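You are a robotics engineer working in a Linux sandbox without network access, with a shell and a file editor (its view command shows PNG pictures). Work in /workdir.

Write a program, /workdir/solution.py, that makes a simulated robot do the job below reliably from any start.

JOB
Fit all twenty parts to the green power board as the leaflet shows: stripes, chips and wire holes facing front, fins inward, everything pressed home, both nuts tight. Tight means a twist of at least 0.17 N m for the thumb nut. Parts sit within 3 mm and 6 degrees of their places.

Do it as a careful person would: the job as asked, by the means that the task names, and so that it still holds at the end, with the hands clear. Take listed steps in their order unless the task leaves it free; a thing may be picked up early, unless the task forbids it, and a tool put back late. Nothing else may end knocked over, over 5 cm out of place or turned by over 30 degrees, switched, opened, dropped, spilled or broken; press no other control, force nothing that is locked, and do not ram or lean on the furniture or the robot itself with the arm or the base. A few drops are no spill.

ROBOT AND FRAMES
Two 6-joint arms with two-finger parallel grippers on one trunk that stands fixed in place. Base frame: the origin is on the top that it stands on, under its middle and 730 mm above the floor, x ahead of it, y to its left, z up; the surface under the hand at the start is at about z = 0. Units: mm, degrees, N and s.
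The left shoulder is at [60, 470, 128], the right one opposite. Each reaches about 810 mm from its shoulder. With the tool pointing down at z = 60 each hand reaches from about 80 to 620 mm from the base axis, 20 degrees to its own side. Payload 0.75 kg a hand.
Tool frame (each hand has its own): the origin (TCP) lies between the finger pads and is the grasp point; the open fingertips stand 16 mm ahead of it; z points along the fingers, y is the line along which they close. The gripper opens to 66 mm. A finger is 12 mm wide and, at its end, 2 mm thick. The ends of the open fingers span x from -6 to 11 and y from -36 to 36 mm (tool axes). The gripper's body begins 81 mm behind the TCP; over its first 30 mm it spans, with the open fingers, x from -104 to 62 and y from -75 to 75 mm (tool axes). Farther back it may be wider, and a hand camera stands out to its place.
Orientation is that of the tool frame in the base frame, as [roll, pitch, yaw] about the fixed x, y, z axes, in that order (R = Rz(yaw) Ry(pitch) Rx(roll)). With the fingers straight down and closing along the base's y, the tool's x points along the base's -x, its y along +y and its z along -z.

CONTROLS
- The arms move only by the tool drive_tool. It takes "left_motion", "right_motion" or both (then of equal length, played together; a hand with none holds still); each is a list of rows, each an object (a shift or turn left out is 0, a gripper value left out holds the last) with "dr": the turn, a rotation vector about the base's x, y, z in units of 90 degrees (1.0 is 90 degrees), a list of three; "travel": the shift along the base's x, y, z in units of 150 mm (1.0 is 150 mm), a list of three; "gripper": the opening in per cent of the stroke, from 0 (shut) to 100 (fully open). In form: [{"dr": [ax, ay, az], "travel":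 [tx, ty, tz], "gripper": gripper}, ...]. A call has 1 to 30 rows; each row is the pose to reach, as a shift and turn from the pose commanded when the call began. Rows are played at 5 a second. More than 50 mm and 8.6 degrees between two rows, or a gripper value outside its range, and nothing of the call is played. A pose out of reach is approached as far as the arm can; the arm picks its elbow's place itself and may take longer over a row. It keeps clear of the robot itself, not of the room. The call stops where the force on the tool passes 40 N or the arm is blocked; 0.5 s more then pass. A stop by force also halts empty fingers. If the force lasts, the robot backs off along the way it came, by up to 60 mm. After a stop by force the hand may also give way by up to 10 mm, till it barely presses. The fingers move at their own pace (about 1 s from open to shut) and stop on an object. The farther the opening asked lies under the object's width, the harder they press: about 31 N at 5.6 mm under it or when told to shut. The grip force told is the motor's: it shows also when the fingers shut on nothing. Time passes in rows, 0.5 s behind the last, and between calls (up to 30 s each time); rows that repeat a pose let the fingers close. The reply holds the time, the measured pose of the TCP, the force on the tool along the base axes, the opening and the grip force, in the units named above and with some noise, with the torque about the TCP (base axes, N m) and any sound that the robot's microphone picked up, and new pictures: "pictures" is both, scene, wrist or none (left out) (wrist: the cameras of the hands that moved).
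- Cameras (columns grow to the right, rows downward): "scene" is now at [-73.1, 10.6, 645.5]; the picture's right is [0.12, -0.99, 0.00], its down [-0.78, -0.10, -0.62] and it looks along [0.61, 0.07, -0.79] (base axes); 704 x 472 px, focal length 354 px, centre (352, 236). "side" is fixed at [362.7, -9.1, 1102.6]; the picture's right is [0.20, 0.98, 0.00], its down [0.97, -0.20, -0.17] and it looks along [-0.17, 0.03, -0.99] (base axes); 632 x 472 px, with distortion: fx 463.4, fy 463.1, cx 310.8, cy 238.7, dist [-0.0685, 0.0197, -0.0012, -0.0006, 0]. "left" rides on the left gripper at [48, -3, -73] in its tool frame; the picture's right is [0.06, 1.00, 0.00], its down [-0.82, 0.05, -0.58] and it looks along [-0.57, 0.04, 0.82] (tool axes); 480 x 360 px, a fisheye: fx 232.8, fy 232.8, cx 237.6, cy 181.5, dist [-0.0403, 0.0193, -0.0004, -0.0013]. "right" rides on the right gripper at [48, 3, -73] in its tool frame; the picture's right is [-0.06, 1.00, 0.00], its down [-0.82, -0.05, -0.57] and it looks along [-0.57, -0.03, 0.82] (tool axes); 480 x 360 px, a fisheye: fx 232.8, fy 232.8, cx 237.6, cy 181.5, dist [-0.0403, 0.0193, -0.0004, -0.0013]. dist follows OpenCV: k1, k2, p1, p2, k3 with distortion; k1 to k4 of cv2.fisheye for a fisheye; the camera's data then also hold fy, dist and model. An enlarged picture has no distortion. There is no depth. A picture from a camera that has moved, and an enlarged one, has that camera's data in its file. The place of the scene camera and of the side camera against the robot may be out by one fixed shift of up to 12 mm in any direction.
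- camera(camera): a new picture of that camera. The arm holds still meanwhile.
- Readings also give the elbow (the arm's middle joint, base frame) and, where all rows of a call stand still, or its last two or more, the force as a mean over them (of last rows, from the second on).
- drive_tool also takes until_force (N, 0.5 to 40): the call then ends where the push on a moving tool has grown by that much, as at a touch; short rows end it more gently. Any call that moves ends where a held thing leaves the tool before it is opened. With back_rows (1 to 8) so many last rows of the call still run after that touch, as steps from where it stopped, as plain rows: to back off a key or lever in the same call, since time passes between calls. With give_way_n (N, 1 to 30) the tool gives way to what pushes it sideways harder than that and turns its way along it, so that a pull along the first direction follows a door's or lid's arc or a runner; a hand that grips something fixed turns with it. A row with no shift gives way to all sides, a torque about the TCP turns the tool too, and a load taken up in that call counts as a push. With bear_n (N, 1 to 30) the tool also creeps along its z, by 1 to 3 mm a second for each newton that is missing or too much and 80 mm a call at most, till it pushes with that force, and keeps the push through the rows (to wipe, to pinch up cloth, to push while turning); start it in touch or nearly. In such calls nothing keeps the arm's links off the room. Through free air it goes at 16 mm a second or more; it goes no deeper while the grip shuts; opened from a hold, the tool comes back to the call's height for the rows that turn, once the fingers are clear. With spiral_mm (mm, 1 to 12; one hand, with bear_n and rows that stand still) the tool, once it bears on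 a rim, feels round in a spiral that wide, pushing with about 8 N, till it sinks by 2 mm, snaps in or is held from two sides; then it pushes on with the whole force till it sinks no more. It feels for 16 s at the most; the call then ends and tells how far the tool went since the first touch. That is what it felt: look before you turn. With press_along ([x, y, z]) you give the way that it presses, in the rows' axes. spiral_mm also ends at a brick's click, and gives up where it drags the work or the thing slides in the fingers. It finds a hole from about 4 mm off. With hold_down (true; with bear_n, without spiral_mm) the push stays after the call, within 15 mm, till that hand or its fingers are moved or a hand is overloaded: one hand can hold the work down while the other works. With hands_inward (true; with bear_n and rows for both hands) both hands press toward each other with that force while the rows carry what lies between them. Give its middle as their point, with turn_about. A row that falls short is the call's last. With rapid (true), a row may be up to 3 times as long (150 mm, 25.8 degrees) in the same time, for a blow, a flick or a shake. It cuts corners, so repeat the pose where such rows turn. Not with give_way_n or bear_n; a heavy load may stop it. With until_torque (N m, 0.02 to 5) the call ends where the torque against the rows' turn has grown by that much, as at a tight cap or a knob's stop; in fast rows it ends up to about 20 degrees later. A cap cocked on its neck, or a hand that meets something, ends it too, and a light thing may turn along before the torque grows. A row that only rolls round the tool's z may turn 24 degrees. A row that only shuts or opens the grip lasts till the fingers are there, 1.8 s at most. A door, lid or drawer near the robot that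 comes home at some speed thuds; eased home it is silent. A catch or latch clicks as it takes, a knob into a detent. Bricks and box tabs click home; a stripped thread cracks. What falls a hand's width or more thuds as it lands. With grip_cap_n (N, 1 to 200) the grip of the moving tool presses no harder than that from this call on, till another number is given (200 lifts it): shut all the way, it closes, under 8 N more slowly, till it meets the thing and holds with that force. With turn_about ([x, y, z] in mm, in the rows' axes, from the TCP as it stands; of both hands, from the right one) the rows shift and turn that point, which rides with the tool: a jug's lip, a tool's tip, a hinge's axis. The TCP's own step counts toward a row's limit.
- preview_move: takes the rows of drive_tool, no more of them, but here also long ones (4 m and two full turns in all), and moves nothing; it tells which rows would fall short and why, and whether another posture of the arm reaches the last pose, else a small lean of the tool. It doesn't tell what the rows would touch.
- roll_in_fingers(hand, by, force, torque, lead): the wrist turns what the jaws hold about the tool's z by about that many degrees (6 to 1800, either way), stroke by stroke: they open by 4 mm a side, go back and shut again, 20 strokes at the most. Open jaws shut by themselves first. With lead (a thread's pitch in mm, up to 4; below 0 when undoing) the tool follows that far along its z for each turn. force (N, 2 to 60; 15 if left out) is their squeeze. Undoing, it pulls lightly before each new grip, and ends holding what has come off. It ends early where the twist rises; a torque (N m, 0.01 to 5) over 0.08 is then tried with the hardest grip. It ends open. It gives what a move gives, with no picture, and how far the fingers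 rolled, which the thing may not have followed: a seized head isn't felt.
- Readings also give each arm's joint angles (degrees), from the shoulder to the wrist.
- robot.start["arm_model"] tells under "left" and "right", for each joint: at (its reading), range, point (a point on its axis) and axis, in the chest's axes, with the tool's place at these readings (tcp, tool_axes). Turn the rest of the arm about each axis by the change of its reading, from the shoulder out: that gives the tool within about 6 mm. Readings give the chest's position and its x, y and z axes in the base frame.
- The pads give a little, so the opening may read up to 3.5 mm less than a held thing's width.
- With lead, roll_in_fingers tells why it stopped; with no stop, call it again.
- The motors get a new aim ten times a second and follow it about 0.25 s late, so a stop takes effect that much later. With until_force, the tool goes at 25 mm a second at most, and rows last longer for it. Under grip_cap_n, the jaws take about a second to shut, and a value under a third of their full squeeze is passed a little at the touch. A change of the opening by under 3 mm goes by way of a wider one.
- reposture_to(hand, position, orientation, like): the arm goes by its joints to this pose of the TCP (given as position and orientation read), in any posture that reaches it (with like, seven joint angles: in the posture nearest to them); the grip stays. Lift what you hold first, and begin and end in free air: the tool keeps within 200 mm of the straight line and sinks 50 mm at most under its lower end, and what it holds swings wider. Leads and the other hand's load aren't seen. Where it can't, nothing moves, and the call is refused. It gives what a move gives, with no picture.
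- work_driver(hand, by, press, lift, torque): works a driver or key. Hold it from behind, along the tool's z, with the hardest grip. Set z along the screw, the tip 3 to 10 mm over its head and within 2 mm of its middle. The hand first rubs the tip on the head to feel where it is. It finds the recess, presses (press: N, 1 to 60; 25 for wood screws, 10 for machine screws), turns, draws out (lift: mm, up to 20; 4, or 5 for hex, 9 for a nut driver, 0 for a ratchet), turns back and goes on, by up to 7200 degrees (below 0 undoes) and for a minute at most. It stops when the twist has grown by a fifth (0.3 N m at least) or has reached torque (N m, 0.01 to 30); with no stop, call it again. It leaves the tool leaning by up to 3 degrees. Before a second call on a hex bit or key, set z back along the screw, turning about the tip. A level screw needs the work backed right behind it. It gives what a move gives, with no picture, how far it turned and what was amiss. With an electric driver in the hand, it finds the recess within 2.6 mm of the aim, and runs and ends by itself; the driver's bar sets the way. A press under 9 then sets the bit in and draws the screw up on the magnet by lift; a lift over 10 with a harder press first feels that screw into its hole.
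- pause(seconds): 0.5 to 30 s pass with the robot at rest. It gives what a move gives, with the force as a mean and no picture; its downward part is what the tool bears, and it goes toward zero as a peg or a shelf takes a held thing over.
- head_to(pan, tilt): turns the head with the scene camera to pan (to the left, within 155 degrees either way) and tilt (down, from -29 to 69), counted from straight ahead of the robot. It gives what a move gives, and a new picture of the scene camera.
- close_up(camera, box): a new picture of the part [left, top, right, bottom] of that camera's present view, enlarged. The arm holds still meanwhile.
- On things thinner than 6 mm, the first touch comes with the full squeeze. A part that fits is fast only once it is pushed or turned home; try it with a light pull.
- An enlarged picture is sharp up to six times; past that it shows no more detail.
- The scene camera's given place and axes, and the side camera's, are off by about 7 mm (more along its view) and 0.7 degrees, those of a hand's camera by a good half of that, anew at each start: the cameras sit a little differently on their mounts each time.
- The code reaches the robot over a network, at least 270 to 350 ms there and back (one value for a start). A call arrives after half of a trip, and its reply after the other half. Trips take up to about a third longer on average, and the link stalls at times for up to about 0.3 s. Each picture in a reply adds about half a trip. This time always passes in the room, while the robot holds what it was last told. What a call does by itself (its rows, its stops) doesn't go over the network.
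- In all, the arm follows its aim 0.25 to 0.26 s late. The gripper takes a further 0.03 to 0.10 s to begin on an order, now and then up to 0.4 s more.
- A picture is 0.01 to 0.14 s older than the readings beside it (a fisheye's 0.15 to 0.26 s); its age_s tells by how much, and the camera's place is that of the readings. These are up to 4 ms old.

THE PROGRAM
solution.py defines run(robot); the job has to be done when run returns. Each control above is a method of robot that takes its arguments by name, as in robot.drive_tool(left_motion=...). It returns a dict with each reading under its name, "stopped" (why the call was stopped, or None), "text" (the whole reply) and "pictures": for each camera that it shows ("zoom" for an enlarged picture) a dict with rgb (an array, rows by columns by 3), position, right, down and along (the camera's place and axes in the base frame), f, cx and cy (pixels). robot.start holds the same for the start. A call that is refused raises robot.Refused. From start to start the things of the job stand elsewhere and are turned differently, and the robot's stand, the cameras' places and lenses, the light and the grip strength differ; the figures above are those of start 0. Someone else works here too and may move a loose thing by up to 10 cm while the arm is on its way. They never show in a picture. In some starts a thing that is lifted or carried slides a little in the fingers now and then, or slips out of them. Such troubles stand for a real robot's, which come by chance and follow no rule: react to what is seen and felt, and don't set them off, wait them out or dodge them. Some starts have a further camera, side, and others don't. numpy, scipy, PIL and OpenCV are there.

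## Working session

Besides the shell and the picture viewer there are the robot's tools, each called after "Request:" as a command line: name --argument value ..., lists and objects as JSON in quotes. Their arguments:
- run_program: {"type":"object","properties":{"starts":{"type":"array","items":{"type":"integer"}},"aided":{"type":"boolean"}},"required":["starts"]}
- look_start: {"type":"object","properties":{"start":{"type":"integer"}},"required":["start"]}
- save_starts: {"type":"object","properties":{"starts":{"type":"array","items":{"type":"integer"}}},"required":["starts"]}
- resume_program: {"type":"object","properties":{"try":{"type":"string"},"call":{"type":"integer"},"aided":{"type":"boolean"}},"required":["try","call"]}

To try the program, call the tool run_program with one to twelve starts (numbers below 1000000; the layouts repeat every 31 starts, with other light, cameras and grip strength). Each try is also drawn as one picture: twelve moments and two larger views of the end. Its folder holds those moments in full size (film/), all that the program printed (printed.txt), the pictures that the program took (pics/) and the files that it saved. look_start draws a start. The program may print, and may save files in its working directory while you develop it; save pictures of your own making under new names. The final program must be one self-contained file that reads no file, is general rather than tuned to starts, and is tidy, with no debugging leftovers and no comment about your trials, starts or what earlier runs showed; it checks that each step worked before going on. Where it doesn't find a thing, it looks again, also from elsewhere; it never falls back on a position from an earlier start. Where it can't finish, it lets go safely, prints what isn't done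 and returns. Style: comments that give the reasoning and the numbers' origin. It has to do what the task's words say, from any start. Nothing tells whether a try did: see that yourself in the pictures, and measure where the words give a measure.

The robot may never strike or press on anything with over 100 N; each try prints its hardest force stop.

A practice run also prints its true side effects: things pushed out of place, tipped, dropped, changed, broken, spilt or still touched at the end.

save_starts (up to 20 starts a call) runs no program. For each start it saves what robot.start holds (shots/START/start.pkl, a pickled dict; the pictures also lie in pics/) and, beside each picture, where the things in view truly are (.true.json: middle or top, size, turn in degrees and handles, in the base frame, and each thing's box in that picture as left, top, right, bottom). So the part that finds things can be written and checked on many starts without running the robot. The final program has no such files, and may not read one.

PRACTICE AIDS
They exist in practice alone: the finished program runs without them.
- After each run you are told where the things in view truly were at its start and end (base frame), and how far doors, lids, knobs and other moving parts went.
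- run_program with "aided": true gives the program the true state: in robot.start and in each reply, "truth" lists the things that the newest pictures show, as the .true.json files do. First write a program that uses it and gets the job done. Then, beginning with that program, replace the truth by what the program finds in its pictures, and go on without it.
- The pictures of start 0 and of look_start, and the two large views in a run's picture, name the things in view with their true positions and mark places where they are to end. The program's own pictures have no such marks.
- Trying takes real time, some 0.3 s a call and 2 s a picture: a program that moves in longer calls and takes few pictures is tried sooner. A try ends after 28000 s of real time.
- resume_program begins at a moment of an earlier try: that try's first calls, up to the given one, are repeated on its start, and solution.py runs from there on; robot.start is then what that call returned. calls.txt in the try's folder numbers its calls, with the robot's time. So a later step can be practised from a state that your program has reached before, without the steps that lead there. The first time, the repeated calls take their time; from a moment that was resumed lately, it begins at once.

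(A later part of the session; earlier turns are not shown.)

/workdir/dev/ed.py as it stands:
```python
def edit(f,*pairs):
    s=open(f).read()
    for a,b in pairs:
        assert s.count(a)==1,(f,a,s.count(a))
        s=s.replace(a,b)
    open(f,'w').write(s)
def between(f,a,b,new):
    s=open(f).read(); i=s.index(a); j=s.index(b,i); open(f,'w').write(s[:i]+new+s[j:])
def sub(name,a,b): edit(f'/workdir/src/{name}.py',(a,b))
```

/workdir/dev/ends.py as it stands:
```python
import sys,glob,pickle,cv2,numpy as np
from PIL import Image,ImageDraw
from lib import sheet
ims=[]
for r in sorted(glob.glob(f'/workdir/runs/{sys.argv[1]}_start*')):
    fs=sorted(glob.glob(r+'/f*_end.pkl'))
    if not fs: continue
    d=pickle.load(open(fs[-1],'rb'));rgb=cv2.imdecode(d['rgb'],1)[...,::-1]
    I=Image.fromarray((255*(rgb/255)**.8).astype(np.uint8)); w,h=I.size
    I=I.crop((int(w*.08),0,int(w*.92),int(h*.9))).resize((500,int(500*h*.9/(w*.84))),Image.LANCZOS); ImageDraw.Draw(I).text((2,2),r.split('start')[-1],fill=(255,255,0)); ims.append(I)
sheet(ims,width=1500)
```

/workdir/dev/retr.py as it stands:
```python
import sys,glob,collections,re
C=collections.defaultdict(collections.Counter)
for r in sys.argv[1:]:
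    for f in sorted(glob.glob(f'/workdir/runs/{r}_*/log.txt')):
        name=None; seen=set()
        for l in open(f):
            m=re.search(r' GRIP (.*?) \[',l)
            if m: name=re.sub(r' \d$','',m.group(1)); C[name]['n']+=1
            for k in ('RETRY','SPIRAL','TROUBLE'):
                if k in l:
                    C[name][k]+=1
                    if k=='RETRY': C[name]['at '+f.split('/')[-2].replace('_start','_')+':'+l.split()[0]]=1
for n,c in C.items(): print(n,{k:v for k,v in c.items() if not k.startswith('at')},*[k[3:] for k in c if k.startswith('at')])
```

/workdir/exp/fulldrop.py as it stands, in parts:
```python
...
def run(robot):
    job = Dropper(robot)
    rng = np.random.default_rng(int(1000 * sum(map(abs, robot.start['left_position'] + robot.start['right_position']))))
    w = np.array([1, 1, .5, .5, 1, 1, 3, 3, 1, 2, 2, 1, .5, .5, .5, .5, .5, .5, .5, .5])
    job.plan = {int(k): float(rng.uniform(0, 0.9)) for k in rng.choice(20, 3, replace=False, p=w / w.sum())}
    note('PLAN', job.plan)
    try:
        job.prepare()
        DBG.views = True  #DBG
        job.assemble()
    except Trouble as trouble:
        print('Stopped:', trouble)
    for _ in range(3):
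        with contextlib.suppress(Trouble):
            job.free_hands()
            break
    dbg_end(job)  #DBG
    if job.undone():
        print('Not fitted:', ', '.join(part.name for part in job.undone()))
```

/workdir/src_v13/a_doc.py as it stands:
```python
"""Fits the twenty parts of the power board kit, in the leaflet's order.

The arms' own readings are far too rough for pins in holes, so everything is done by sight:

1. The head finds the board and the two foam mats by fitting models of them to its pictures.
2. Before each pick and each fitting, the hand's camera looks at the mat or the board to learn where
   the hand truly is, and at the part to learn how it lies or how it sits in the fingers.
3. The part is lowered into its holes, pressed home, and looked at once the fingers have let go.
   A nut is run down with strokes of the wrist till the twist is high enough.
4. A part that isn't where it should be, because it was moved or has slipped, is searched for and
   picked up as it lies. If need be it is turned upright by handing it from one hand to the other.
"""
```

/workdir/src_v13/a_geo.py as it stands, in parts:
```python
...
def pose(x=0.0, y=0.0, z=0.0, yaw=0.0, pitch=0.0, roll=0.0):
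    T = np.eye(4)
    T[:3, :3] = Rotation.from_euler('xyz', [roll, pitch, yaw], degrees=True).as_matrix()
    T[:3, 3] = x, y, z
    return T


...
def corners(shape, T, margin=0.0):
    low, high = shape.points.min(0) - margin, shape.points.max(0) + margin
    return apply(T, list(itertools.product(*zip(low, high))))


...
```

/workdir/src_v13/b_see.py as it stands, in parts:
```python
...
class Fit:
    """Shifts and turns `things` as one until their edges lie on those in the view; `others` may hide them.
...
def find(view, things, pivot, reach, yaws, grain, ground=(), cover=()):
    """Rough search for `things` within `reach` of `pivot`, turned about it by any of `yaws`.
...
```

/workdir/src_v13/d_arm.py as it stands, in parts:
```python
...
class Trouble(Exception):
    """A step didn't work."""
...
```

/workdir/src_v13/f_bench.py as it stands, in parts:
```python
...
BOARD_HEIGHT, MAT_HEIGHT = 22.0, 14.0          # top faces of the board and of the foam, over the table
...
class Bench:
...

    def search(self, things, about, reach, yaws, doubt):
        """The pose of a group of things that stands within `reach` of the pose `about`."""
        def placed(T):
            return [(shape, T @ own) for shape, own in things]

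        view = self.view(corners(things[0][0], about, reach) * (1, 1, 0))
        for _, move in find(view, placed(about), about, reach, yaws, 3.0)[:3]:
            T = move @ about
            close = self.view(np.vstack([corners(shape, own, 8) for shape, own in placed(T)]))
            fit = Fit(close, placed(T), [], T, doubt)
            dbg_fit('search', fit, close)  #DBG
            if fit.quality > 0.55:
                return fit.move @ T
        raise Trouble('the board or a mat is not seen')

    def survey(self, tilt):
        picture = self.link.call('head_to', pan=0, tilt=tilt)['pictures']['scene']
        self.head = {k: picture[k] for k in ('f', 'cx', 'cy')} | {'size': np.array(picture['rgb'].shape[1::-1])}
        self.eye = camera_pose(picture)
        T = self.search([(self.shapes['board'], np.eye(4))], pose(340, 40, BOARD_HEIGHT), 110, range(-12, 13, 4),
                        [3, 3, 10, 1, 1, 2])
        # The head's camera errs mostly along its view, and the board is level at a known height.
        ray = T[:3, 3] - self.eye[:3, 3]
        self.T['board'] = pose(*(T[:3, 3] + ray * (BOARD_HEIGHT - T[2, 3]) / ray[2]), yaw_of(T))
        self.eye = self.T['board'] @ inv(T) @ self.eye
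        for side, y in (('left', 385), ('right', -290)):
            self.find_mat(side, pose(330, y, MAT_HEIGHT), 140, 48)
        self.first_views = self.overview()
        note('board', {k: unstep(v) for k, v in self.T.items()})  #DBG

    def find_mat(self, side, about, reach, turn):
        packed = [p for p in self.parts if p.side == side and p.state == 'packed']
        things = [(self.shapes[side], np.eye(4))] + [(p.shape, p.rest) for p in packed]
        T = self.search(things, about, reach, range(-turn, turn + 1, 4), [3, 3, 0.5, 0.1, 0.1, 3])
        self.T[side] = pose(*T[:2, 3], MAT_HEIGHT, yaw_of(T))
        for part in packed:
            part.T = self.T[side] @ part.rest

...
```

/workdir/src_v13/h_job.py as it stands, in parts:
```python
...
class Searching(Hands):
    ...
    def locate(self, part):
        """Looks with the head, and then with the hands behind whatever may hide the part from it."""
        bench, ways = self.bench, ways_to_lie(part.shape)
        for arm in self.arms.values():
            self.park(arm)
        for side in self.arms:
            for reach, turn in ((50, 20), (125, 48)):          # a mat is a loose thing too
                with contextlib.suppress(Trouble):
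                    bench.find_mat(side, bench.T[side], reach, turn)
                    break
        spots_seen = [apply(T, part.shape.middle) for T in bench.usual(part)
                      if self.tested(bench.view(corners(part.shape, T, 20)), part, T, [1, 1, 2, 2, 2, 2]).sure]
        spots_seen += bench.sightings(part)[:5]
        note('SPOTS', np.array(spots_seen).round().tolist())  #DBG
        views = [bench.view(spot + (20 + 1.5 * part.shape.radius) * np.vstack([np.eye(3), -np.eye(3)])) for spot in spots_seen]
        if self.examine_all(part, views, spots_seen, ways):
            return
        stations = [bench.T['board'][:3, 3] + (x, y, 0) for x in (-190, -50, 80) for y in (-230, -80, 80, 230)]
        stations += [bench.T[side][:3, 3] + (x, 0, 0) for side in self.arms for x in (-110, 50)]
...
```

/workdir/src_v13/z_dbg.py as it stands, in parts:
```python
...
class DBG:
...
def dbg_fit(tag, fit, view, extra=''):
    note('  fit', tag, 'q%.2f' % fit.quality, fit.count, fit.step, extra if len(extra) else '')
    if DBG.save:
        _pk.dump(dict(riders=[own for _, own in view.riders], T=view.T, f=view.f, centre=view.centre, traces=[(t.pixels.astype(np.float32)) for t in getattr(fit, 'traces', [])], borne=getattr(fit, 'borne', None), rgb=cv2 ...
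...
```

Request:
run_program --starts '[93,94,95,96,97,98,99,100,101,102,103,104]'

```text
start 93: the program ran to its end; ended at 1314 s after 806 calls; force stops 0; side effects: none; picture: runs/046_start93/film.png
truly, at the start (base frame, mm): transistor heat sink middle [322.0, 416.0, 32.0], turned -77.0 degrees; transistor heat sink middle [351.0, 288.0, 32.0], turned -77.0 degrees; cooling fan middle [419.0, 298.0, 39.0], turned 13.0 degrees; clamp bar middle [393.0, 416.0, 19.0], turned -77.0 degrees; film capacitor middle [257.0, 431.0, 24.0], turned -77.0 degrees; film capacitor middle [272.0, 364.0, 24.0], turned -77.0 degrees; large transformer middle [357.0, -269.0, 33.0], turned -105.0 degrees; small transformer middle [250.0, -365.0, 24.0], turned -105.0 degrees; ring choke middle [333.0, -354.0, 31.0], turned -15.0 degrees; relay middle [187.0, -344.0, 22.0], turned -105.0 degrees; thumb nut middle [286.0, 301.0, 22.0], turned -77.0 degrees; thumb nut middle [299.0, 242.0, 22.0], turned -77.0 degrees; striped capacitor middle [197.0, 419.0, 34.0], turned -77.0 degrees; striped capacitor middle [211.0, 357.0, 34.0], turned 13.0 degrees; striped capacitor middle [224.0, 294.0, 34.0], turned 103.0 degrees; striped capacitor middle [238.0, 232.0, 34.0], turned -77.0 degrees
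truly, at the end (base frame, mm): transistor heat sink middle [437.0, 80.0, 40.0], turned -90.0 degrees; transistor heat sink middle [384.0, 80.0, 40.0], turned 90.0 degrees; cooling fan middle [410.0, 145.0, 47.0], turned 90.0 degrees; clamp bar middle [410.0, 79.0, 68.0], turned -90.0 degrees; film capacitor middle [338.0, 120.0, 32.0], turned -90.0 degrees; film capacitor middle [338.0, 62.0, 32.0], turned -90.0 degrees; large transformer middle [422.0, -16.0, 41.0], turned -90.0 degrees; small transformer middle [348.0, 4.0, 32.0], turned -90.0 degrees; ring choke middle [434.0, -89.0, 39.0], turned 90.0 degrees; relay middle [388.0, -89.0, 30.0], turned -90.0 degrees; thumb nut middle [410.0, 110.0, 81.0], turned -91.0 degrees; thumb nut middle [410.0, 50.0, 81.0], turned -81.0 degrees; striped capacitor middle [291.0, 135.0, 42.0], turned -90.0 degrees; striped capacitor middle [290.0, 93.0, 42.0], turned -90.0 degrees; striped capacitor middle [290.0, 52.0, 42.0], turned -90.0 degrees; striped capacitor middle [291.0, 9.0, 42.0], turned -90.0 degrees
All twenty parts are fitted.

start 94: the program ran to its end; ended at 1350 s after 779 calls; force stops 0; side effects: none; picture: runs/046_start94/film.png
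truly, at the start (base frame, mm): transistor heat sink middle [331.0, 484.0, 32.0], turned -89.0 degrees; transistor heat sink middle [333.0, 353.0, 32.0], turned -89.0 degrees; cooling fan middle [402.0, 349.0, 39.0], turned 1.0 degrees; clamp bar middle [401.0, 470.0, 19.0], turned -89.0 degrees; film capacitor middle [270.0, 513.0, 24.0], turned -89.0 degrees; film capacitor middle [271.0, 444.0, 24.0], turned -89.0 degrees; large transformer middle [451.0, -199.0, 33.0], turned -79.0 degrees; small transformer middle [397.0, -332.0, 24.0], turned -79.0 degrees; ring choke middle [467.0, -285.0, 31.0], turned 11.0 degrees; relay middle [332.0, -341.0, 22.0], turned -79.0 degrees; thumb nut middle [272.0, 379.0, 22.0], turned -89.0 degrees; thumb nut middle [273.0, 319.0, 22.0], turned -89.0 degrees; striped capacitor middle [209.0, 513.0, 34.0], turned -89.0 degrees; striped capacitor middle [210.0, 449.0, 34.0], turned 1.0 degrees; striped capacitor middle [211.0, 385.0, 34.0], turned 91.0 degrees; striped capacitor middle [212.0, 322.0, 34.0], turned -89.0 degrees
truly, at the end (base frame, mm): transistor heat sink middle [437.0, 130.0, 40.0], turned -90.0 degrees; transistor heat sink middle [384.0, 130.0, 40.0], turned 90.0 degrees; cooling fan middle [411.0, 195.0, 47.0], turned 91.0 degrees; clamp bar middle [410.0, 130.0, 68.0], turned -90.0 degrees; film capacitor middle [338.0, 170.0, 32.0], turned -90.0 degrees; film capacitor middle [338.0, 112.0, 32.0], turned -90.0 degrees; large transformer middle [422.0, 34.0, 41.0], turned -90.0 degrees; small transformer middle [348.0, 54.0, 32.0], turned -90.0 degrees; ring choke middle [434.0, -39.0, 39.0], turned 90.0 degrees; relay middle [388.0, -39.0, 30.0], turned -90.0 degrees; thumb nut middle [410.0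, 160.0, 81.0], turned -118.0 degrees; thumb nut middle [410.0, 100.0, 81.0], turned -132.0 degrees; striped capacitor middle [291.0, 185.0, 42.0], turned -90.0 degrees; striped capacitor middle [290.0, 143.0, 42.0], turned -90.0 degrees; striped capacitor middle [289.0, 101.0, 42.0], turned -90.0 degrees; striped capacitor middle [290.0, 59.0, 42.0], turned -90.0 degrees
All twenty parts are fitted.

start 95: the program ran to its end; ended at 1281 s after 799 calls; force stops 0; side effects: none; picture: runs/046_start95/film.png
truly, at the start (base frame, mm): transistor heat sink middle [342.0, 416.0, 32.0], turned -95.0 degrees; transistor heat sink middle [330.0, 286.0, 32.0], turned -95.0 degrees; cooling fan middle [399.0, 274.0, 39.0], turned -5.0 degrees; clamp bar middle [409.0, 395.0, 19.0], turned -95.0 degrees; film capacitor middle [284.0, 451.0, 24.0], turned -95.0 degrees; film capacitor middle [278.0, 382.0, 24.0], turned -95.0 degrees; large transformer middle [332.0, -285.0, 33.0], turned -100.0 degrees; small transformer middle [233.0, -390.0, 24.0], turned -100.0 degrees; ring choke middle [316.0, -372.0, 31.0], turned -10.0 degrees; relay middle [169.0, -375.0, 22.0], turned -100.0 degrees; thumb nut middle [272.0, 318.0, 22.0], turned -95.0 degrees; thumb nut middle [267.0, 258.0, 22.0], turned -95.0 degrees; striped capacitor middle [223.0, 457.0, 34.0], turned -95.0 degrees; striped capacitor middle [218.0, 393.0, 34.0], turned -5.0 degrees; striped capacitor middle [212.0, 330.0, 34.0], turned 85.0 degrees; striped capacitor middle [206.0, 267.0, 34.0], turned -95.0 degrees
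truly, at the end (base frame, mm): transistor heat sink middle [387.0, 80.0, 40.0], turned -90.0 degrees; transistor heat sink middle [334.0, 80.0, 40.0], turned 90.0 degrees; cooling fan middle [361.0, 144.0, 47.0], turned 90.0 degrees; clamp bar middle [360.0, 80.0, 68.0], turned -90.0 degrees; film capacitor middle [288.0, 120.0, 32.0], turned -90.0 degrees; film capacitor middle [288.0, 62.0, 32.0], turned -90.0 degrees; large transformer middle [372.0, -16.0, 41.0], turned -90.0 degrees; small transformer middle [298.0, 4.0, 32.0], turned -90.0 degrees; ring choke middle [384.0, -89.0, 39.0], turned 90.0 degrees; relay middle [338.0, -89.0, 30.0], turned -90.0 degrees; thumb nut middle [360.0, 110.0, 81.0], turned -139.0 degrees; thumb nut middle [360.0, 50.0, 81.0], turned -103.0 degrees; striped capacitor middle [241.0, 135.0, 42.0], turned -90.0 degrees; striped capacitor middle [240.0, 93.0, 42.0], turned -90.0 degrees; striped capacitor middle [240.0, 50.0, 42.0], turned -90.0 degrees; striped capacitor middle [239.0, 9.0, 42.0], turned -90.0 degrees
TROUBLE 88 small transformer it slipped out of the fingers
All twenty parts are fitted.

start 96: the program ran to its end; ended at 1269 s after 742 calls; force stops 0; side effects: none; picture: runs/046_start96/film.png
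truly, at the start (base frame, mm): transistor heat sink middle [362.0, 493.0, 32.0], turned -90.0 degrees; transistor heat sink middle [361.0, 362.0, 32.0], turned -90.0 degrees; cooling fan middle [430.0, 356.0, 39.0], turned 0.0 degrees; clamp bar middle [431.0, 477.0, 19.0], turned -90.0 degrees; film capacitor middle [301.0, 522.0, 24.0], turned -90.0 degrees; film capacitor middle [301.0, 453.0, 24.0], turned -90.0 degrees; large transformer middle [459.0, -242.0, 33.0], turned -101.0 degrees; small transformer middle [359.0, -345.0, 24.0], turned -101.0 degrees; ring choke middle [442.0, -328.0, 31.0], turned -11.0 degrees; relay middle [295.0, -328.0, 22.0], turned -101.0 degrees; thumb nut middle [301.0, 388.0, 22.0], turned -90.0 degrees; thumb nut middle [300.0, 328.0, 22.0], turned -90.0 degrees; striped capacitor middle [240.0, 523.0, 34.0], turned -90.0 degrees; striped capacitor middle [240.0, 460.0, 34.0], turned 0.0 degrees; striped capacitor middle [239.0, 396.0, 34.0], turned 90.0 degrees; striped capacitor middle [239.0, 332.0, 34.0], turned -90.0 degrees
truly, at the end (base frame, mm): transistor heat sink middle [436.0, 130.0, 40.0], turned -90.0 degrees; transistor heat sink middle [384.0, 130.0, 40.0], turned 90.0 degrees; cooling fan middle [410.0, 196.0, 47.0], turned 90.0 degrees; clamp bar middle [410.0, 131.0, 68.0], turned -90.0 degrees; film capacitor middle [338.0, 170.0, 32.0], turned -90.0 degrees; film capacitor middle [338.0, 112.0, 32.0], turned -90.0 degrees; large transformer middle [422.0, 34.0, 41.0], turned -90.0 degrees; small transformer middle [348.0, 54.0, 32.0], turned -90.0 degrees; ring choke middle [434.0, -39.0, 39.0], turned 90.0 degrees; relay middle [388.0, -39.0, 30.0], turned -90.0 degrees; thumb nut middle [410.0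, 160.0, 81.0], turned -114.0 degrees; thumb nut middle [410.0, 100.0, 81.0], turned -151.0 degrees; striped capacitor middle [291.0, 185.0, 42.0], turned -90.0 degrees; striped capacitor middle [290.0, 143.0, 42.0], turned -90.0 degrees; striped capacitor middle [290.0, 101.0, 42.0], turned -90.0 degrees; striped capacitor middle [290.0, 59.0, 42.0], turned -90.0 degrees
All twenty parts are fitted.

start 97: the program ran to its end; ended at 1356 s after 845 calls; force stops 0; side effects: none; picture: runs/046_start97/film.png
truly, at the start (base frame, mm): transistor heat sink middle [332.0, 424.0, 32.0], turned -94.0 degrees; transistor heat sink middle [322.0, 294.0, 32.0], turned -94.0 degrees; cooling fan middle [391.0, 283.0, 39.0], turned -4.0 degrees; clamp bar middle [400.0, 403.0, 19.0], turned -94.0 degrees; film capacitor middle [274.0, 458.0, 24.0], turned -94.0 degrees; film capacitor middle [269.0, 389.0, 24.0], turned -94.0 degrees; large transformer middle [392.0, -245.0, 33.0], turned -87.0 degrees; small transformer middle [320.0, -369.0, 24.0], turned -87.0 degrees; ring choke middle [396.0, -333.0, 31.0], turned 3.0 degrees; relay middle [254.0, -369.0, 22.0], turned -87.0 degrees; thumb nut middle [264.0, 325.0, 22.0], turned -94.0 degrees; thumb nut middle [259.0, 265.0, 22.0], turned -94.0 degrees; striped capacitor middle [213.0, 464.0, 34.0], turned -94.0 degrees; striped capacitor middle [208.0, 400.0, 34.0], turned -4.0 degrees; striped capacitor middle [203.0, 337.0, 34.0], turned 86.0 degrees; striped capacitor middle [198.0, 273.0, 34.0], turned -94.0 degrees
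truly, at the end (base frame, mm): transistor heat sink middle [386.0, 80.0, 40.0], turned -90.0 degrees; transistor heat sink middle [334.0, 80.0, 40.0], turned 90.0 degrees; cooling fan middle [359.0, 145.0, 47.0], turned 90.0 degrees; clamp bar middle [359.0, 79.0, 68.0], turned -90.0 degrees; film capacitor middle [288.0, 120.0, 32.0], turned -90.0 degrees; film capacitor middle [288.0, 62.0, 32.0], turned -90.0 degrees; large transformer middle [372.0, -16.0, 41.0], turned -90.0 degrees; small transformer middle [298.0, 4.0, 32.0], turned -90.0 degrees; ring choke middle [384.0, -89.0, 39.0], turned 90.0 degrees; relay middle [338.0, -89.0, 30.0], turned -90.0 degrees; thumb nut middle [360.0, 110.0, 81.0], turned -111.0 degrees; thumb nut middle [360.0, 50.0, 81.0], turned -83.0 degrees; striped capacitor middle [241.0, 135.0, 42.0], turned -90.0 degrees; striped capacitor middle [240.0, 93.0, 42.0], turned -90.0 degrees; striped capacitor middle [240.0, 50.0, 42.0], turned -90.0 degrees; striped capacitor middle [240.0, 8.0, 42.0], turned -90.0 degrees
All twenty parts are fitted.

start 98: the program ran to its end; ended at 1259 s after 733 calls; force stops 0; side effects: none; picture: runs/046_start98/film.png
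truly, at the start (base frame, mm): transistor heat sink middle [346.0, 451.0, 32.0], turned -96.0 degrees; transistor heat sink middle [333.0, 320.0, 32.0], turned -96.0 degrees; cooling fan middle [401.0, 308.0, 39.0], turned -6.0 degrees; clamp bar middle [413.0, 428.0, 19.0], turned -96.0 degrees; film capacitor middle [289.0, 485.0, 24.0], turned -96.0 degrees; film capacitor middle [282.0, 417.0, 24.0], turned -96.0 degrees; large transformer middle [470.0, -242.0, 33.0], turned -94.0 degrees; small transformer middle [383.0, -356.0, 24.0], turned -94.0 degrees; ring choke middle [463.0, -330.0, 31.0], turned -4.0 degrees; relay middle [317.0, -348.0, 22.0], turned -94.0 degrees; thumb nut middle [275.0, 353.0, 22.0], turned -96.0 degrees; thumb nut middle [269.0, 293.0, 22.0], turned -96.0 degrees; striped capacitor middle [228.0, 492.0, 34.0], turned -96.0 degrees; striped capacitor middle [221.0, 429.0, 34.0], turned -6.0 degrees; striped capacitor middle [215.0, 366.0, 34.0], turned 84.0 degrees; striped capacitor middle [209.0, 302.0, 34.0], turned -96.0 degrees
truly, at the end (base frame, mm): transistor heat sink middle [437.0, 130.0, 40.0], turned -90.0 degrees; transistor heat sink middle [383.0, 130.0, 40.0], turned 91.0 degrees; cooling fan middle [411.0, 194.0, 47.0], turned 90.0 degrees; clamp bar middle [411.0, 130.0, 68.0], turned -90.0 degrees; film capacitor middle [338.0, 170.0, 32.0], turned -90.0 degrees; film capacitor middle [338.0, 112.0, 32.0], turned -90.0 degrees; large transformer middle [422.0, 34.0, 41.0], turned -90.0 degrees; small transformer middle [348.0, 54.0, 32.0], turned -90.0 degrees; ring choke middle [434.0, -39.0, 39.0], turned 90.0 degrees; relay middle [388.0, -39.0, 30.0], turned -90.0 degrees; thumb nut middle [410.0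, 160.0, 81.0], turned -117.0 degrees; thumb nut middle [410.0, 100.0, 81.0], turned -138.0 degrees; striped capacitor middle [291.0, 185.0, 42.0], turned -90.0 degrees; striped capacitor middle [290.0, 143.0, 42.0], turned -90.0 degrees; striped capacitor middle [290.0, 101.0, 42.0], turned -90.0 degrees; striped capacitor middle [290.0, 59.0, 42.0], turned -90.0 degrees
All twenty parts are fitted.

start 99: the program ran to its end; ended at 1283 s after 783 calls; force stops 0; side effects: none; picture: runs/046_start99/film.png
truly, at the start (base frame, mm): transistor heat sink middle [327.0, 418.0, 32.0], turned -89.0 degrees; transistor heat sink middle [329.0, 287.0, 32.0], turned -89.0 degrees; cooling fan middle [398.0, 283.0, 39.0], turned 1.0 degrees; clamp bar middle [396.0, 404.0, 19.0], turned -89.0 degrees; film capacitor middle [266.0, 446.0, 24.0], turned -89.0 degrees; film capacitor middle [267.0, 377.0, 24.0], turned -89.0 degrees; large transformer middle [405.0, -308.0, 33.0], turned -108.0 degrees; small transformer middle [294.0, -398.0, 24.0], turned -108.0 degrees; ring choke middle [378.0, -392.0, 31.0], turned -18.0 degrees; relay middle [232.0, -375.0, 22.0], turned -108.0 degrees; thumb nut middle [268.0, 313.0, 22.0], turned -89.0 degrees; thumb nut middle [269.0, 253.0, 22.0], turned -89.0 degrees; striped capacitor middle [205.0, 446.0, 34.0], turned -89.0 degrees; striped capacitor middle [205.0, 383.0, 34.0], turned 1.0 degrees; striped capacitor middle [206.0, 319.0, 34.0], turned 91.0 degrees; striped capacitor middle [207.0, 255.0, 34.0], turned -89.0 degrees
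truly, at the end (base frame, mm): transistor heat sink middle [387.0, 80.0, 40.0], turned -90.0 degrees; transistor heat sink middle [334.0, 80.0, 40.0], turned 90.0 degrees; cooling fan middle [359.0, 145.0, 47.0], turned 90.0 degrees; clamp bar middle [360.0, 80.0, 68.0], turned -90.0 degrees; film capacitor middle [288.0, 120.0, 32.0], turned -90.0 degrees; film capacitor middle [288.0, 62.0, 32.0], turned -90.0 degrees; large transformer middle [372.0, -16.0, 41.0], turned -90.0 degrees; small transformer middle [298.0, 4.0, 32.0], turned -90.0 degrees; ring choke middle [384.0, -89.0, 39.0], turned 90.0 degrees; relay middle [338.0, -89.0, 30.0], turned -90.0 degrees; thumb nut middle [360.0, 110.0, 81.0], turned -107.0 degrees; thumb nut middle [360.0, 50.0, 81.0], turned -93.0 degrees; striped capacitor middle [241.0, 135.0, 42.0], turned -90.0 degrees; striped capacitor middle [240.0, 93.0, 42.0], turned -90.0 degrees; striped capacitor middle [240.0, 51.0, 42.0], turned -90.0 degrees; striped capacitor middle [241.0, 9.0, 42.0], turned -90.0 degrees
All twenty parts are fitted.

start 100: the program ran to its end; ended at 1237 s after 757 calls; force stops 0; side effects: none; picture: runs/046_start100/film.png
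truly, at the start (base frame, mm): transistor heat sink middle [333.0, 425.0, 32.0], turned -92.0 degrees; transistor heat sink middle [328.0, 294.0, 32.0], turned -92.0 degrees; cooling fan middle [397.0, 286.0, 39.0], turned -2.0 degrees; clamp bar middle [401.0, 407.0, 19.0], turned -92.0 degrees; film capacitor middle [273.0, 456.0, 24.0], turned -92.0 degrees; film capacitor middle [271.0, 387.0, 24.0], turned -92.0 degrees; large transformer middle [374.0, -266.0, 33.0], turned -94.0 degrees; small transformer middle [289.0, -381.0, 24.0], turned -94.0 degrees; ring choke middle [369.0, -353.0, 31.0], turned -4.0 degrees; relay middle [223.0, -373.0, 22.0], turned -94.0 degrees; thumb nut middle [268.0, 323.0, 22.0], turned -92.0 degrees; thumb nut middle [266.0, 263.0, 22.0], turned -92.0 degrees; striped capacitor middle [212.0, 459.0, 34.0], turned -92.0 degrees; striped capacitor middle [210.0, 396.0, 34.0], turned -2.0 degrees; striped capacitor middle [207.0, 332.0, 34.0], turned 88.0 degrees; striped capacitor middle [205.0, 269.0, 34.0], turned -92.0 degrees
truly, at the end (base frame, mm): transistor heat sink middle [386.0, 80.0, 40.0], turned -90.0 degrees; transistor heat sink middle [333.0, 80.0, 40.0], turned 90.0 degrees; cooling fan middle [360.0, 146.0, 47.0], turned 90.0 degrees; clamp bar middle [359.0, 80.0, 68.0], turned -90.0 degrees; film capacitor middle [288.0, 120.0, 32.0], turned -90.0 degrees; film capacitor middle [288.0, 62.0, 32.0], turned -90.0 degrees; large transformer middle [372.0, -16.0, 41.0], turned -90.0 degrees; small transformer middle [298.0, 4.0, 32.0], turned -90.0 degrees; ring choke middle [384.0, -89.0, 39.0], turned 90.0 degrees; relay middle [338.0, -89.0, 30.0], turned -90.0 degrees; thumb nut middle [360.0,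 110.0, 81.0], turned -161.0 degrees; thumb nut middle [360.0, 50.0, 81.0], turned -148.0 degrees; striped capacitor middle [241.0, 135.0, 42.0], turned -90.0 degrees; striped capacitor middle [240.0, 93.0, 42.0], turned -90.0 degrees; striped capacitor middle [240.0, 51.0, 42.0], turned -90.0 degrees; striped capacitor middle [241.0, 9.0, 42.0], turned -90.0 degrees
All twenty parts are fitted.

start 101: the program ran to its end; ended at 1251 s after 748 calls; force stops 0; side effects: none; picture: runs/046_start101/film.png
truly, at the start (base frame, mm): transistor heat sink middle [353.0, 418.0, 32.0], turned -83.0 degrees; transistor heat sink middle [368.0, 288.0, 32.0], turned -83.0 degrees; cooling fan middle [438.0, 291.0, 39.0], turned 7.0 degrees; clamp bar middle [424.0, 411.0, 19.0], turned -83.0 degrees; film capacitor middle [290.0, 440.0, 24.0], turned -83.0 degrees; film capacitor middle [297.0, 372.0, 24.0], turned -83.0 degrees; large transformer middle [412.0, -281.0, 33.0], turned -75.0 degrees; small transformer middle [367.0, -417.0, 24.0], turned -75.0 degrees; ring choke middle [434.0, -366.0, 31.0], turned 15.0 degrees; relay middle [302.0, -431.0, 22.0], turned -75.0 degrees; thumb nut middle [305.0, 308.0, 22.0], turned -83.0 degrees; thumb nut middle [312.0, 248.0, 22.0], turned -83.0 degrees; striped capacitor middle [229.0, 434.0, 34.0], turned -83.0 degrees; striped capacitor middle [236.0, 371.0, 34.0], turned 7.0 degrees; striped capacitor middle [243.0, 308.0, 34.0], turned 97.0 degrees; striped capacitor middle [251.0, 244.0, 34.0], turned -83.0 degrees
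truly, at the end (base frame, mm): transistor heat sink middle [436.0, 80.0, 40.0], turned -90.0 degrees; transistor heat sink middle [384.0, 80.0, 40.0], turned 90.0 degrees; cooling fan middle [409.0, 146.0, 47.0], turned 90.0 degrees; clamp bar middle [410.0, 79.0, 68.0], turned -90.0 degrees; film capacitor middle [338.0, 120.0, 32.0], turned -90.0 degrees; film capacitor middle [338.0, 62.0, 32.0], turned -90.0 degrees; large transformer middle [422.0, -16.0, 41.0], turned -91.0 degrees; small transformer middle [348.0, 4.0, 32.0], turned -90.0 degrees; ring choke middle [434.0, -89.0, 39.0], turned 90.0 degrees; relay middle [388.0, -89.0, 30.0], turned -90.0 degrees; thumb nut middle [410.0, 110.0, 81.0], turned -107.0 degrees; thumb nut middle [410.0, 50.0, 81.0], turned -83.0 degrees; striped capacitor middle [291.0, 136.0, 42.0], turned -90.0 degrees; striped capacitor middle [290.0, 93.0, 42.0], turned -90.0 degrees; striped capacitor middle [291.0, 51.0, 42.0], turned -90.0 degrees; striped capacitor middle [290.0, 9.0, 42.0], turned -90.0 degrees
All twenty parts are fitted.

start 102: the program ran to its end; ended at 1310 s after 822 calls; force stops 0; side effects: none; picture: runs/046_start102/film.png
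truly, at the start (base frame, mm): transistor heat sink middle [317.0, 404.0, 32.0], turned -84.0 degrees; transistor heat sink middle [331.0, 274.0, 32.0], turned -84.0 degrees; cooling fan middle [401.0, 276.0, 39.0], turned 6.0 degrees; clamp bar middle [388.0, 396.0, 19.0], turned -84.0 degrees; film capacitor middle [254.0, 426.0, 24.0], turned -84.0 degrees; film capacitor middle [261.0, 357.0, 24.0], turned -84.0 degrees; large transformer middle [367.0, -322.0, 33.0], turned -127.0 degrees; small transformer middle [233.0, -372.0, 24.0], turned -127.0 degrees; ring choke middle [315.0, -393.0, 31.0], turned -37.0 degrees; relay middle [182.0, -330.0, 22.0], turned -127.0 degrees; thumb nut middle [268.0, 293.0, 22.0], turned -84.0 degrees; thumb nut middle [275.0, 234.0, 22.0], turned -84.0 degrees; striped capacitor middle [193.0, 420.0, 34.0], turned -84.0 degrees; striped capacitor middle [200.0, 357.0, 34.0], turned 6.0 degrees; striped capacitor middle [207.0, 294.0, 34.0], turned 96.0 degrees; striped capacitor middle [214.0, 230.0, 34.0], turned -84.0 degrees
truly, at the end (base frame, mm): transistor heat sink middle [437.0, 80.0, 40.0], turned -90.0 degrees; transistor heat sink middle [384.0, 80.0, 40.0], turned 90.0 degrees; cooling fan middle [410.0, 144.0, 47.0], turned 90.0 degrees; clamp bar middle [410.0, 79.0, 68.0], turned -90.0 degrees; film capacitor middle [338.0, 120.0, 32.0], turned -90.0 degrees; film capacitor middle [338.0, 62.0, 32.0], turned -90.0 degrees; large transformer middle [422.0, -16.0, 41.0], turned -90.0 degrees; small transformer middle [348.0, 4.0, 32.0], turned -90.0 degrees; ring choke middle [434.0, -89.0, 39.0], turned 90.0 degrees; relay middle [388.0, -89.0, 30.0], turned -90.0 degrees; thumb nut middle [410.0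, 110.0, 81.0], turned -154.0 degrees; thumb nut middle [410.0, 50.0, 81.0], turned -155.0 degrees; striped capacitor middle [290.0, 135.0, 42.0], turned -90.0 degrees; striped capacitor middle [290.0, 92.0, 42.0], turned -90.0 degrees; striped capacitor middle [291.0, 51.0, 42.0], turned -90.0 degrees; striped capacitor middle [290.0, 9.0, 42.0], turned -90.0 degrees
All twenty parts are fitted.

start 103: the program ran to its end; ended at 1340 s after 785 calls; force stops 0; side effects: none; picture: runs/046_start103/film.png
truly, at the start (base frame, mm): transistor heat sink middle [407.0, 474.0, 32.0], turned -94.0 degrees; transistor heat sink middle [397.0, 343.0, 32.0], turned -94.0 degrees; cooling fan middle [466.0, 333.0, 39.0], turned -4.0 degrees; clamp bar middle [475.0, 454.0, 19.0], turned -94.0 degrees; film capacitor middle [348.0, 507.0, 24.0], turned -94.0 degrees; film capacitor middle [343.0, 438.0, 24.0], turned -94.0 degrees; large transformer middle [319.0, -227.0, 33.0], turned -99.0 degrees; small transformer middle [223.0, -334.0, 24.0], turned -99.0 degrees; ring choke middle [305.0, -314.0, 31.0], turned -9.0 degrees; relay middle [159.0, -321.0, 22.0], turned -99.0 degrees; thumb nut middle [339.0, 374.0, 22.0], turned -94.0 degrees; thumb nut middle [335.0, 314.0, 22.0], turned -94.0 degrees; striped capacitor middle [287.0, 512.0, 34.0], turned -94.0 degrees; striped capacitor middle [283.0, 449.0, 34.0], turned -4.0 degrees; striped capacitor middle [278.0, 385.0, 34.0], turned 86.0 degrees; striped capacitor middle [274.0, 322.0, 34.0], turned -94.0 degrees
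truly, at the end (base frame, mm): transistor heat sink middle [437.0, 130.0, 40.0], turned -90.0 degrees; transistor heat sink middle [384.0, 130.0, 40.0], turned 90.0 degrees; cooling fan middle [410.0, 195.0, 47.0], turned 90.0 degrees; clamp bar middle [410.0, 130.0, 68.0], turned -90.0 degrees; film capacitor middle [338.0, 170.0, 32.0], turned -90.0 degrees; film capacitor middle [338.0, 112.0, 32.0], turned -90.0 degrees; large transformer middle [422.0, 34.0, 41.0], turned -90.0 degrees; small transformer middle [348.0, 54.0, 32.0], turned -90.0 degrees; ring choke middle [434.0, -39.0, 39.0], turned 90.0 degrees; relay middle [388.0, -39.0, 30.0], turned -90.0 degrees; thumb nut middle [410.0, 160.0, 81.0], turned -170.0 degrees; thumb nut middle [410.0, 100.0, 81.0], turned -132.0 degrees; striped capacitor middle [291.0, 186.0, 42.0], turned -90.0 degrees; striped capacitor middle [290.0, 143.0, 42.0], turned -90.0 degrees; striped capacitor middle [290.0, 101.0, 42.0], turned -90.0 degrees; striped capacitor middle [290.0, 59.0, 42.0], turned -90.0 degrees
All twenty parts are fitted.

start 104: the program ran to its end; ended at 1438 s after 855 calls; force stops 0; side effects: none; picture: runs/046_start104/film.png
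truly, at the start (base frame, mm): transistor heat sink middle [323.0, 436.0, 32.0], turned -90.0 degrees; transistor heat sink middle [323.0, 305.0, 32.0], turned -90.0 degrees; cooling fan middle [392.0, 300.0, 39.0], turned 0.0 degrees; clamp bar middle [392.0, 421.0, 19.0], turned -90.0 degrees; film capacitor middle [262.0, 465.0, 24.0], turned -90.0 degrees; film capacitor middle [262.0, 396.0, 24.0], turned -90.0 degrees; large transformer middle [336.0, -319.0, 33.0], turned -115.0 degrees; small transformer middle [215.0, -396.0, 24.0], turned -115.0 degrees; ring choke middle [300.0, -399.0, 31.0], turned -25.0 degrees; relay middle [157.0, -365.0, 22.0], turned -115.0 degrees; thumb nut middle [262.0, 332.0, 22.0], turned -90.0 degrees; thumb nut middle [262.0, 272.0, 22.0], turned -90.0 degrees; striped capacitor middle [201.0, 466.0, 34.0], turned -90.0 degrees; striped capacitor middle [201.0, 402.0, 34.0], turned 0.0 degrees; striped capacitor middle [201.0, 339.0, 34.0], turned 90.0 degrees; striped capacitor middle [201.0, 275.0, 34.0], turned -90.0 degrees
truly, at the end (base frame, mm): transistor heat sink middle [386.0, 80.0, 40.0], turned -90.0 degrees; transistor heat sink middle [333.0, 80.0, 40.0], turned 90.0 degrees; cooling fan middle [360.0, 145.0, 47.0], turned 90.0 degrees; clamp bar middle [359.0, 81.0, 68.0], turned -90.0 degrees; film capacitor middle [288.0, 120.0, 32.0], turned -90.0 degrees; film capacitor middle [288.0, 62.0, 32.0], turned -90.0 degrees; large transformer middle [372.0, -16.0, 41.0], turned -90.0 degrees; small transformer middle [298.0, 4.0, 32.0], turned -90.0 degrees; ring choke middle [384.0, -89.0, 39.0], turned 90.0 degrees; relay middle [338.0, -89.0, 30.0], turned -90.0 degrees; thumb nut middle [360.0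, 110.0, 81.0], turned -143.0 degrees; thumb nut middle [360.0, 50.0, 81.0], turned -130.0 degrees; striped capacitor middle [240.0, 135.0, 42.0], turned -90.0 degrees; striped capacitor middle [239.0, 92.0, 42.0], turned -90.0 degrees; striped capacitor middle [241.0, 52.0, 42.0], turned -90.0 degrees; striped capacitor middle [240.0, 8.0, 42.0], turned -90.0 degrees
TROUBLE 281 large transformer it slipped out of the fingers
All twenty parts are fitted.
```

```bash
cd /workdir/dev; python ends.py 046; python retr.py 046 | tail -24; grep -h "twist" ../runs/046_*/log.txt | awk '{print $4}' | sort -n | tail -3; for s in ../runs/046_*; do grep -B12 "nut at .* True" $s/log.txt | grep "twist\|nut at.*True" | awk '{printf "%s ", ($3=="twist")?$4:"|"$5}' | sed -E 's/([0-9.-]+ )*([0-9.]+ [0-9.]+ \|[0-9.-]+)/\2/g'; echo; done
```

```text
relay {'n': 12, 'SPIRAL': 2}
small transformer {'n': 13, 'SPIRAL': 4, 'TROUBLE': 1}
right film capacitor {'n': 12}
left film capacitor {'n': 12, 'SPIRAL': 1}
terminal block {'n': 12, 'SPIRAL': 8}
fuse {'n': 12, 'RETRY': 2, 'SPIRAL': 1} 046_104:226 046_99:205
ring choke {'n': 12, 'SPIRAL': 2}
large transformer {'n': 13, 'SPIRAL': 1, 'TROUBLE': 1}
fan {'n': 12, 'SPIRAL': 3}
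rear heat sink {'n': 12, 'SPIRAL': 2}
front heat sink {'n': 12}
clamp bar {'n': 12}
right thumb nut {'n': 12, 'SPIRAL': 1}
left thumb nut {'n': 12}
striped capacitor {'n': 48, 'SPIRAL': 17, 'RETRY': 4} 046_93:725 046_94:695 046_97:748 046_97:761
red card {'n': 12, 'SPIRAL': 1}
blue card {'n': 12}
0.39
0.39
0.41
0.23 0.27 |0.29 0.25 0.28 |0.92 
0.26 0.25 |0.02 0.27 0.36 |0.64 
0.22 0.28 |0.22 0.29 0.29 |0.65 
0.24 0.30 |-0.20 0.34 0.37 |1.05 
0.23 0.28 |0.23 0.21 0.28 |0.61 
0.25 0.29 |0.16 0.28 0.35 |0.51 
0.26 0.27 |0.40 0.32 0.39 |1.06 
0.26 0.28 |-0.32 0.25 0.31 |0.61 
0.25 0.26 |0.24 0.34 0.36 |1.04 
0.26 0.27 |-0.93 0.32 0.41 |-0.66 
0.25 0.32 |0.09 0.32 0.38 |0.79 
0.39 0.39 |0.13 0.32 0.34 |0.65 
```

View /workdir/tmp/m.png

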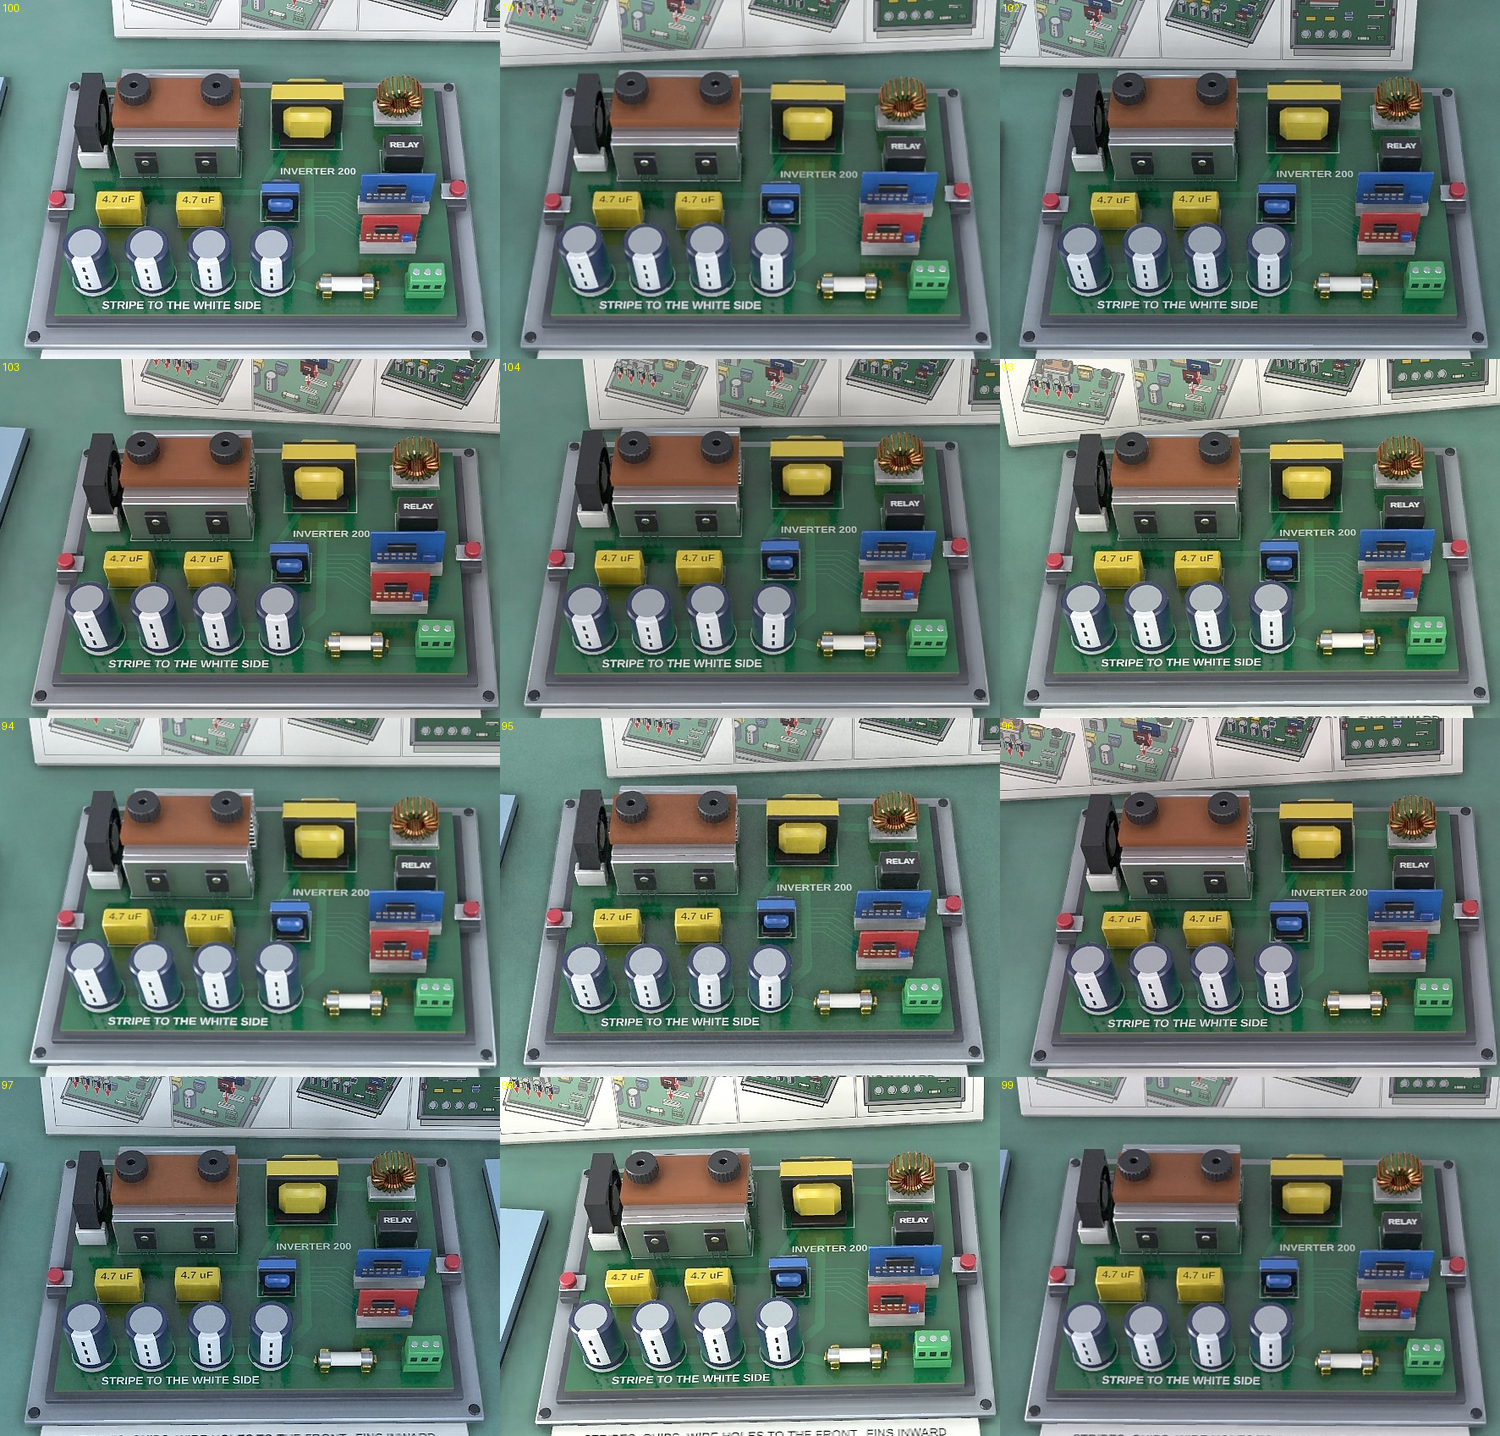

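```bash
cd /workdir/dev; cat > edit5.py <<'E'
from ed import *
sub('f_bench','''    def search(self, things, about, reach, yaws, doubt):
        """The pose of a group of things that stands within `reach` of the pose `about`."""
        def placed(T):
            return [(shape, T @ own) for shape, own in things]

        view = self.view(corners(things[0][0], about, reach) * (1, 1, 0))
        for _, move in find(view, placed(about), about, reach, yaws, 3.0)[:3]:
            T = move @ about
            close = self.view(np.vstack([corners(shape, own, 8) for shape, own in placed(T)]))
            fit = Fit(close, placed(T), [], T, doubt)
            dbg_fit('search', fit, close)  #DBG
            if fit.quality > 0.55:
                return fit.move @ T
        raise Trouble('the board or a mat is not seen')
''','''    def search(self, things, about, ranges, doubt):
        """The pose of a group of things near the pose `about`. `ranges` are ever wider pairs of shift and turn."""
        def placed(T):
            return [(shape, T @ own) for shape, own in things]

        for reach, turn in ranges:
            view = self.view(corners(things[0][0], about, reach) * (1, 1, 0))
            for _, move in find(view, placed(about), about, reach, range(-turn, turn + 1, 4), 3.0)[:3]:
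                T = move @ about
                close = self.view(np.vstack([corners(shape, own, 8) for shape, own in placed(T)]))
                fit = Fit(close, placed(T), [], T, doubt)
                dbg_fit('search', fit, close)  #DBG
                if fit.quality > 0.55:
                    return fit.move @ T
        raise Trouble('the board or a mat is not seen')
''')
sub('f_bench','''    def survey(self, tilt):
        picture =''','''    def survey(self, tilt):
        """Finds the supports. The search begins where the arms work best: straight ahead, and in front of each shoulder."""
        picture =''')
sub('f_bench','''        T = self.search([(self.shapes['board'], np.eye(4))], pose(340, 40, BOARD_HEIGHT), 110, range(-12, 13, 4),
                        [3, 3, 10, 1, 1, 2])
''','''        T = self.search([(self.shapes['board'], np.eye(4))], pose(340, 40, BOARD_HEIGHT), ((110, 12), (200, 60)),
                        [3, 3, 10, 1, 1, 2])
''')
sub('f_bench','self.find_mat(side, pose(330, y, MAT_HEIGHT), 140, 48)','self.find_mat(side, pose(330, y, MAT_HEIGHT), ((140, 48), (220, 180)))')
sub('f_bench','def find_mat(self, side, about, reach, turn):','def find_mat(self, side, about, ranges):')
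sub('f_bench','T = self.search(things, about, reach, range(-turn, turn + 1, 4), [3, 3, 0.5, 0.1, 0.1, 3])','T = self.search(things, about, ranges, [3, 3, 0.5, 0.1, 0.1, 3])')
sub('h_job','''            for reach, turn in ((50, 20), (125, 48)):          # a mat is a loose thing too
                with contextlib.suppress(Trouble):
                    bench.find_mat(side, bench.T[side], reach, turn)
                    break
''','''            with contextlib.suppress(Trouble):
                bench.find_mat(side, bench.T[side], ((50, 20), (125, 48)))          # a mat is a loose thing too
''')
E
python edit5.py; cd ..; sed -i 's/w = np.array(\[1, 1, .5, .5, 1, 1, 3, 3, 1, 2, 2, 1,/w = np.array([1.5, 2, .7, .7, 1, 1, 2, 2.5, 1, 2, 2, 1,/' exp/fulldrop.py; grep -n "w = np" exp/fulldrop.py; python tidy.py; rm -rf src_v14; cp -r src src_v14; python build.py exp/fulldrop.py
```

```text
19:    w = np.array([1.5, 2, .7, .7, 1, 1, 2, 2.5, 1, 2, 2, 1, .5, .5, .5, .5, .5, .5, .5, .5])
unused: ['_', '__init__', 'run']
undefined: []
2302 lines; longest 135 ; over 135: []
[]
```

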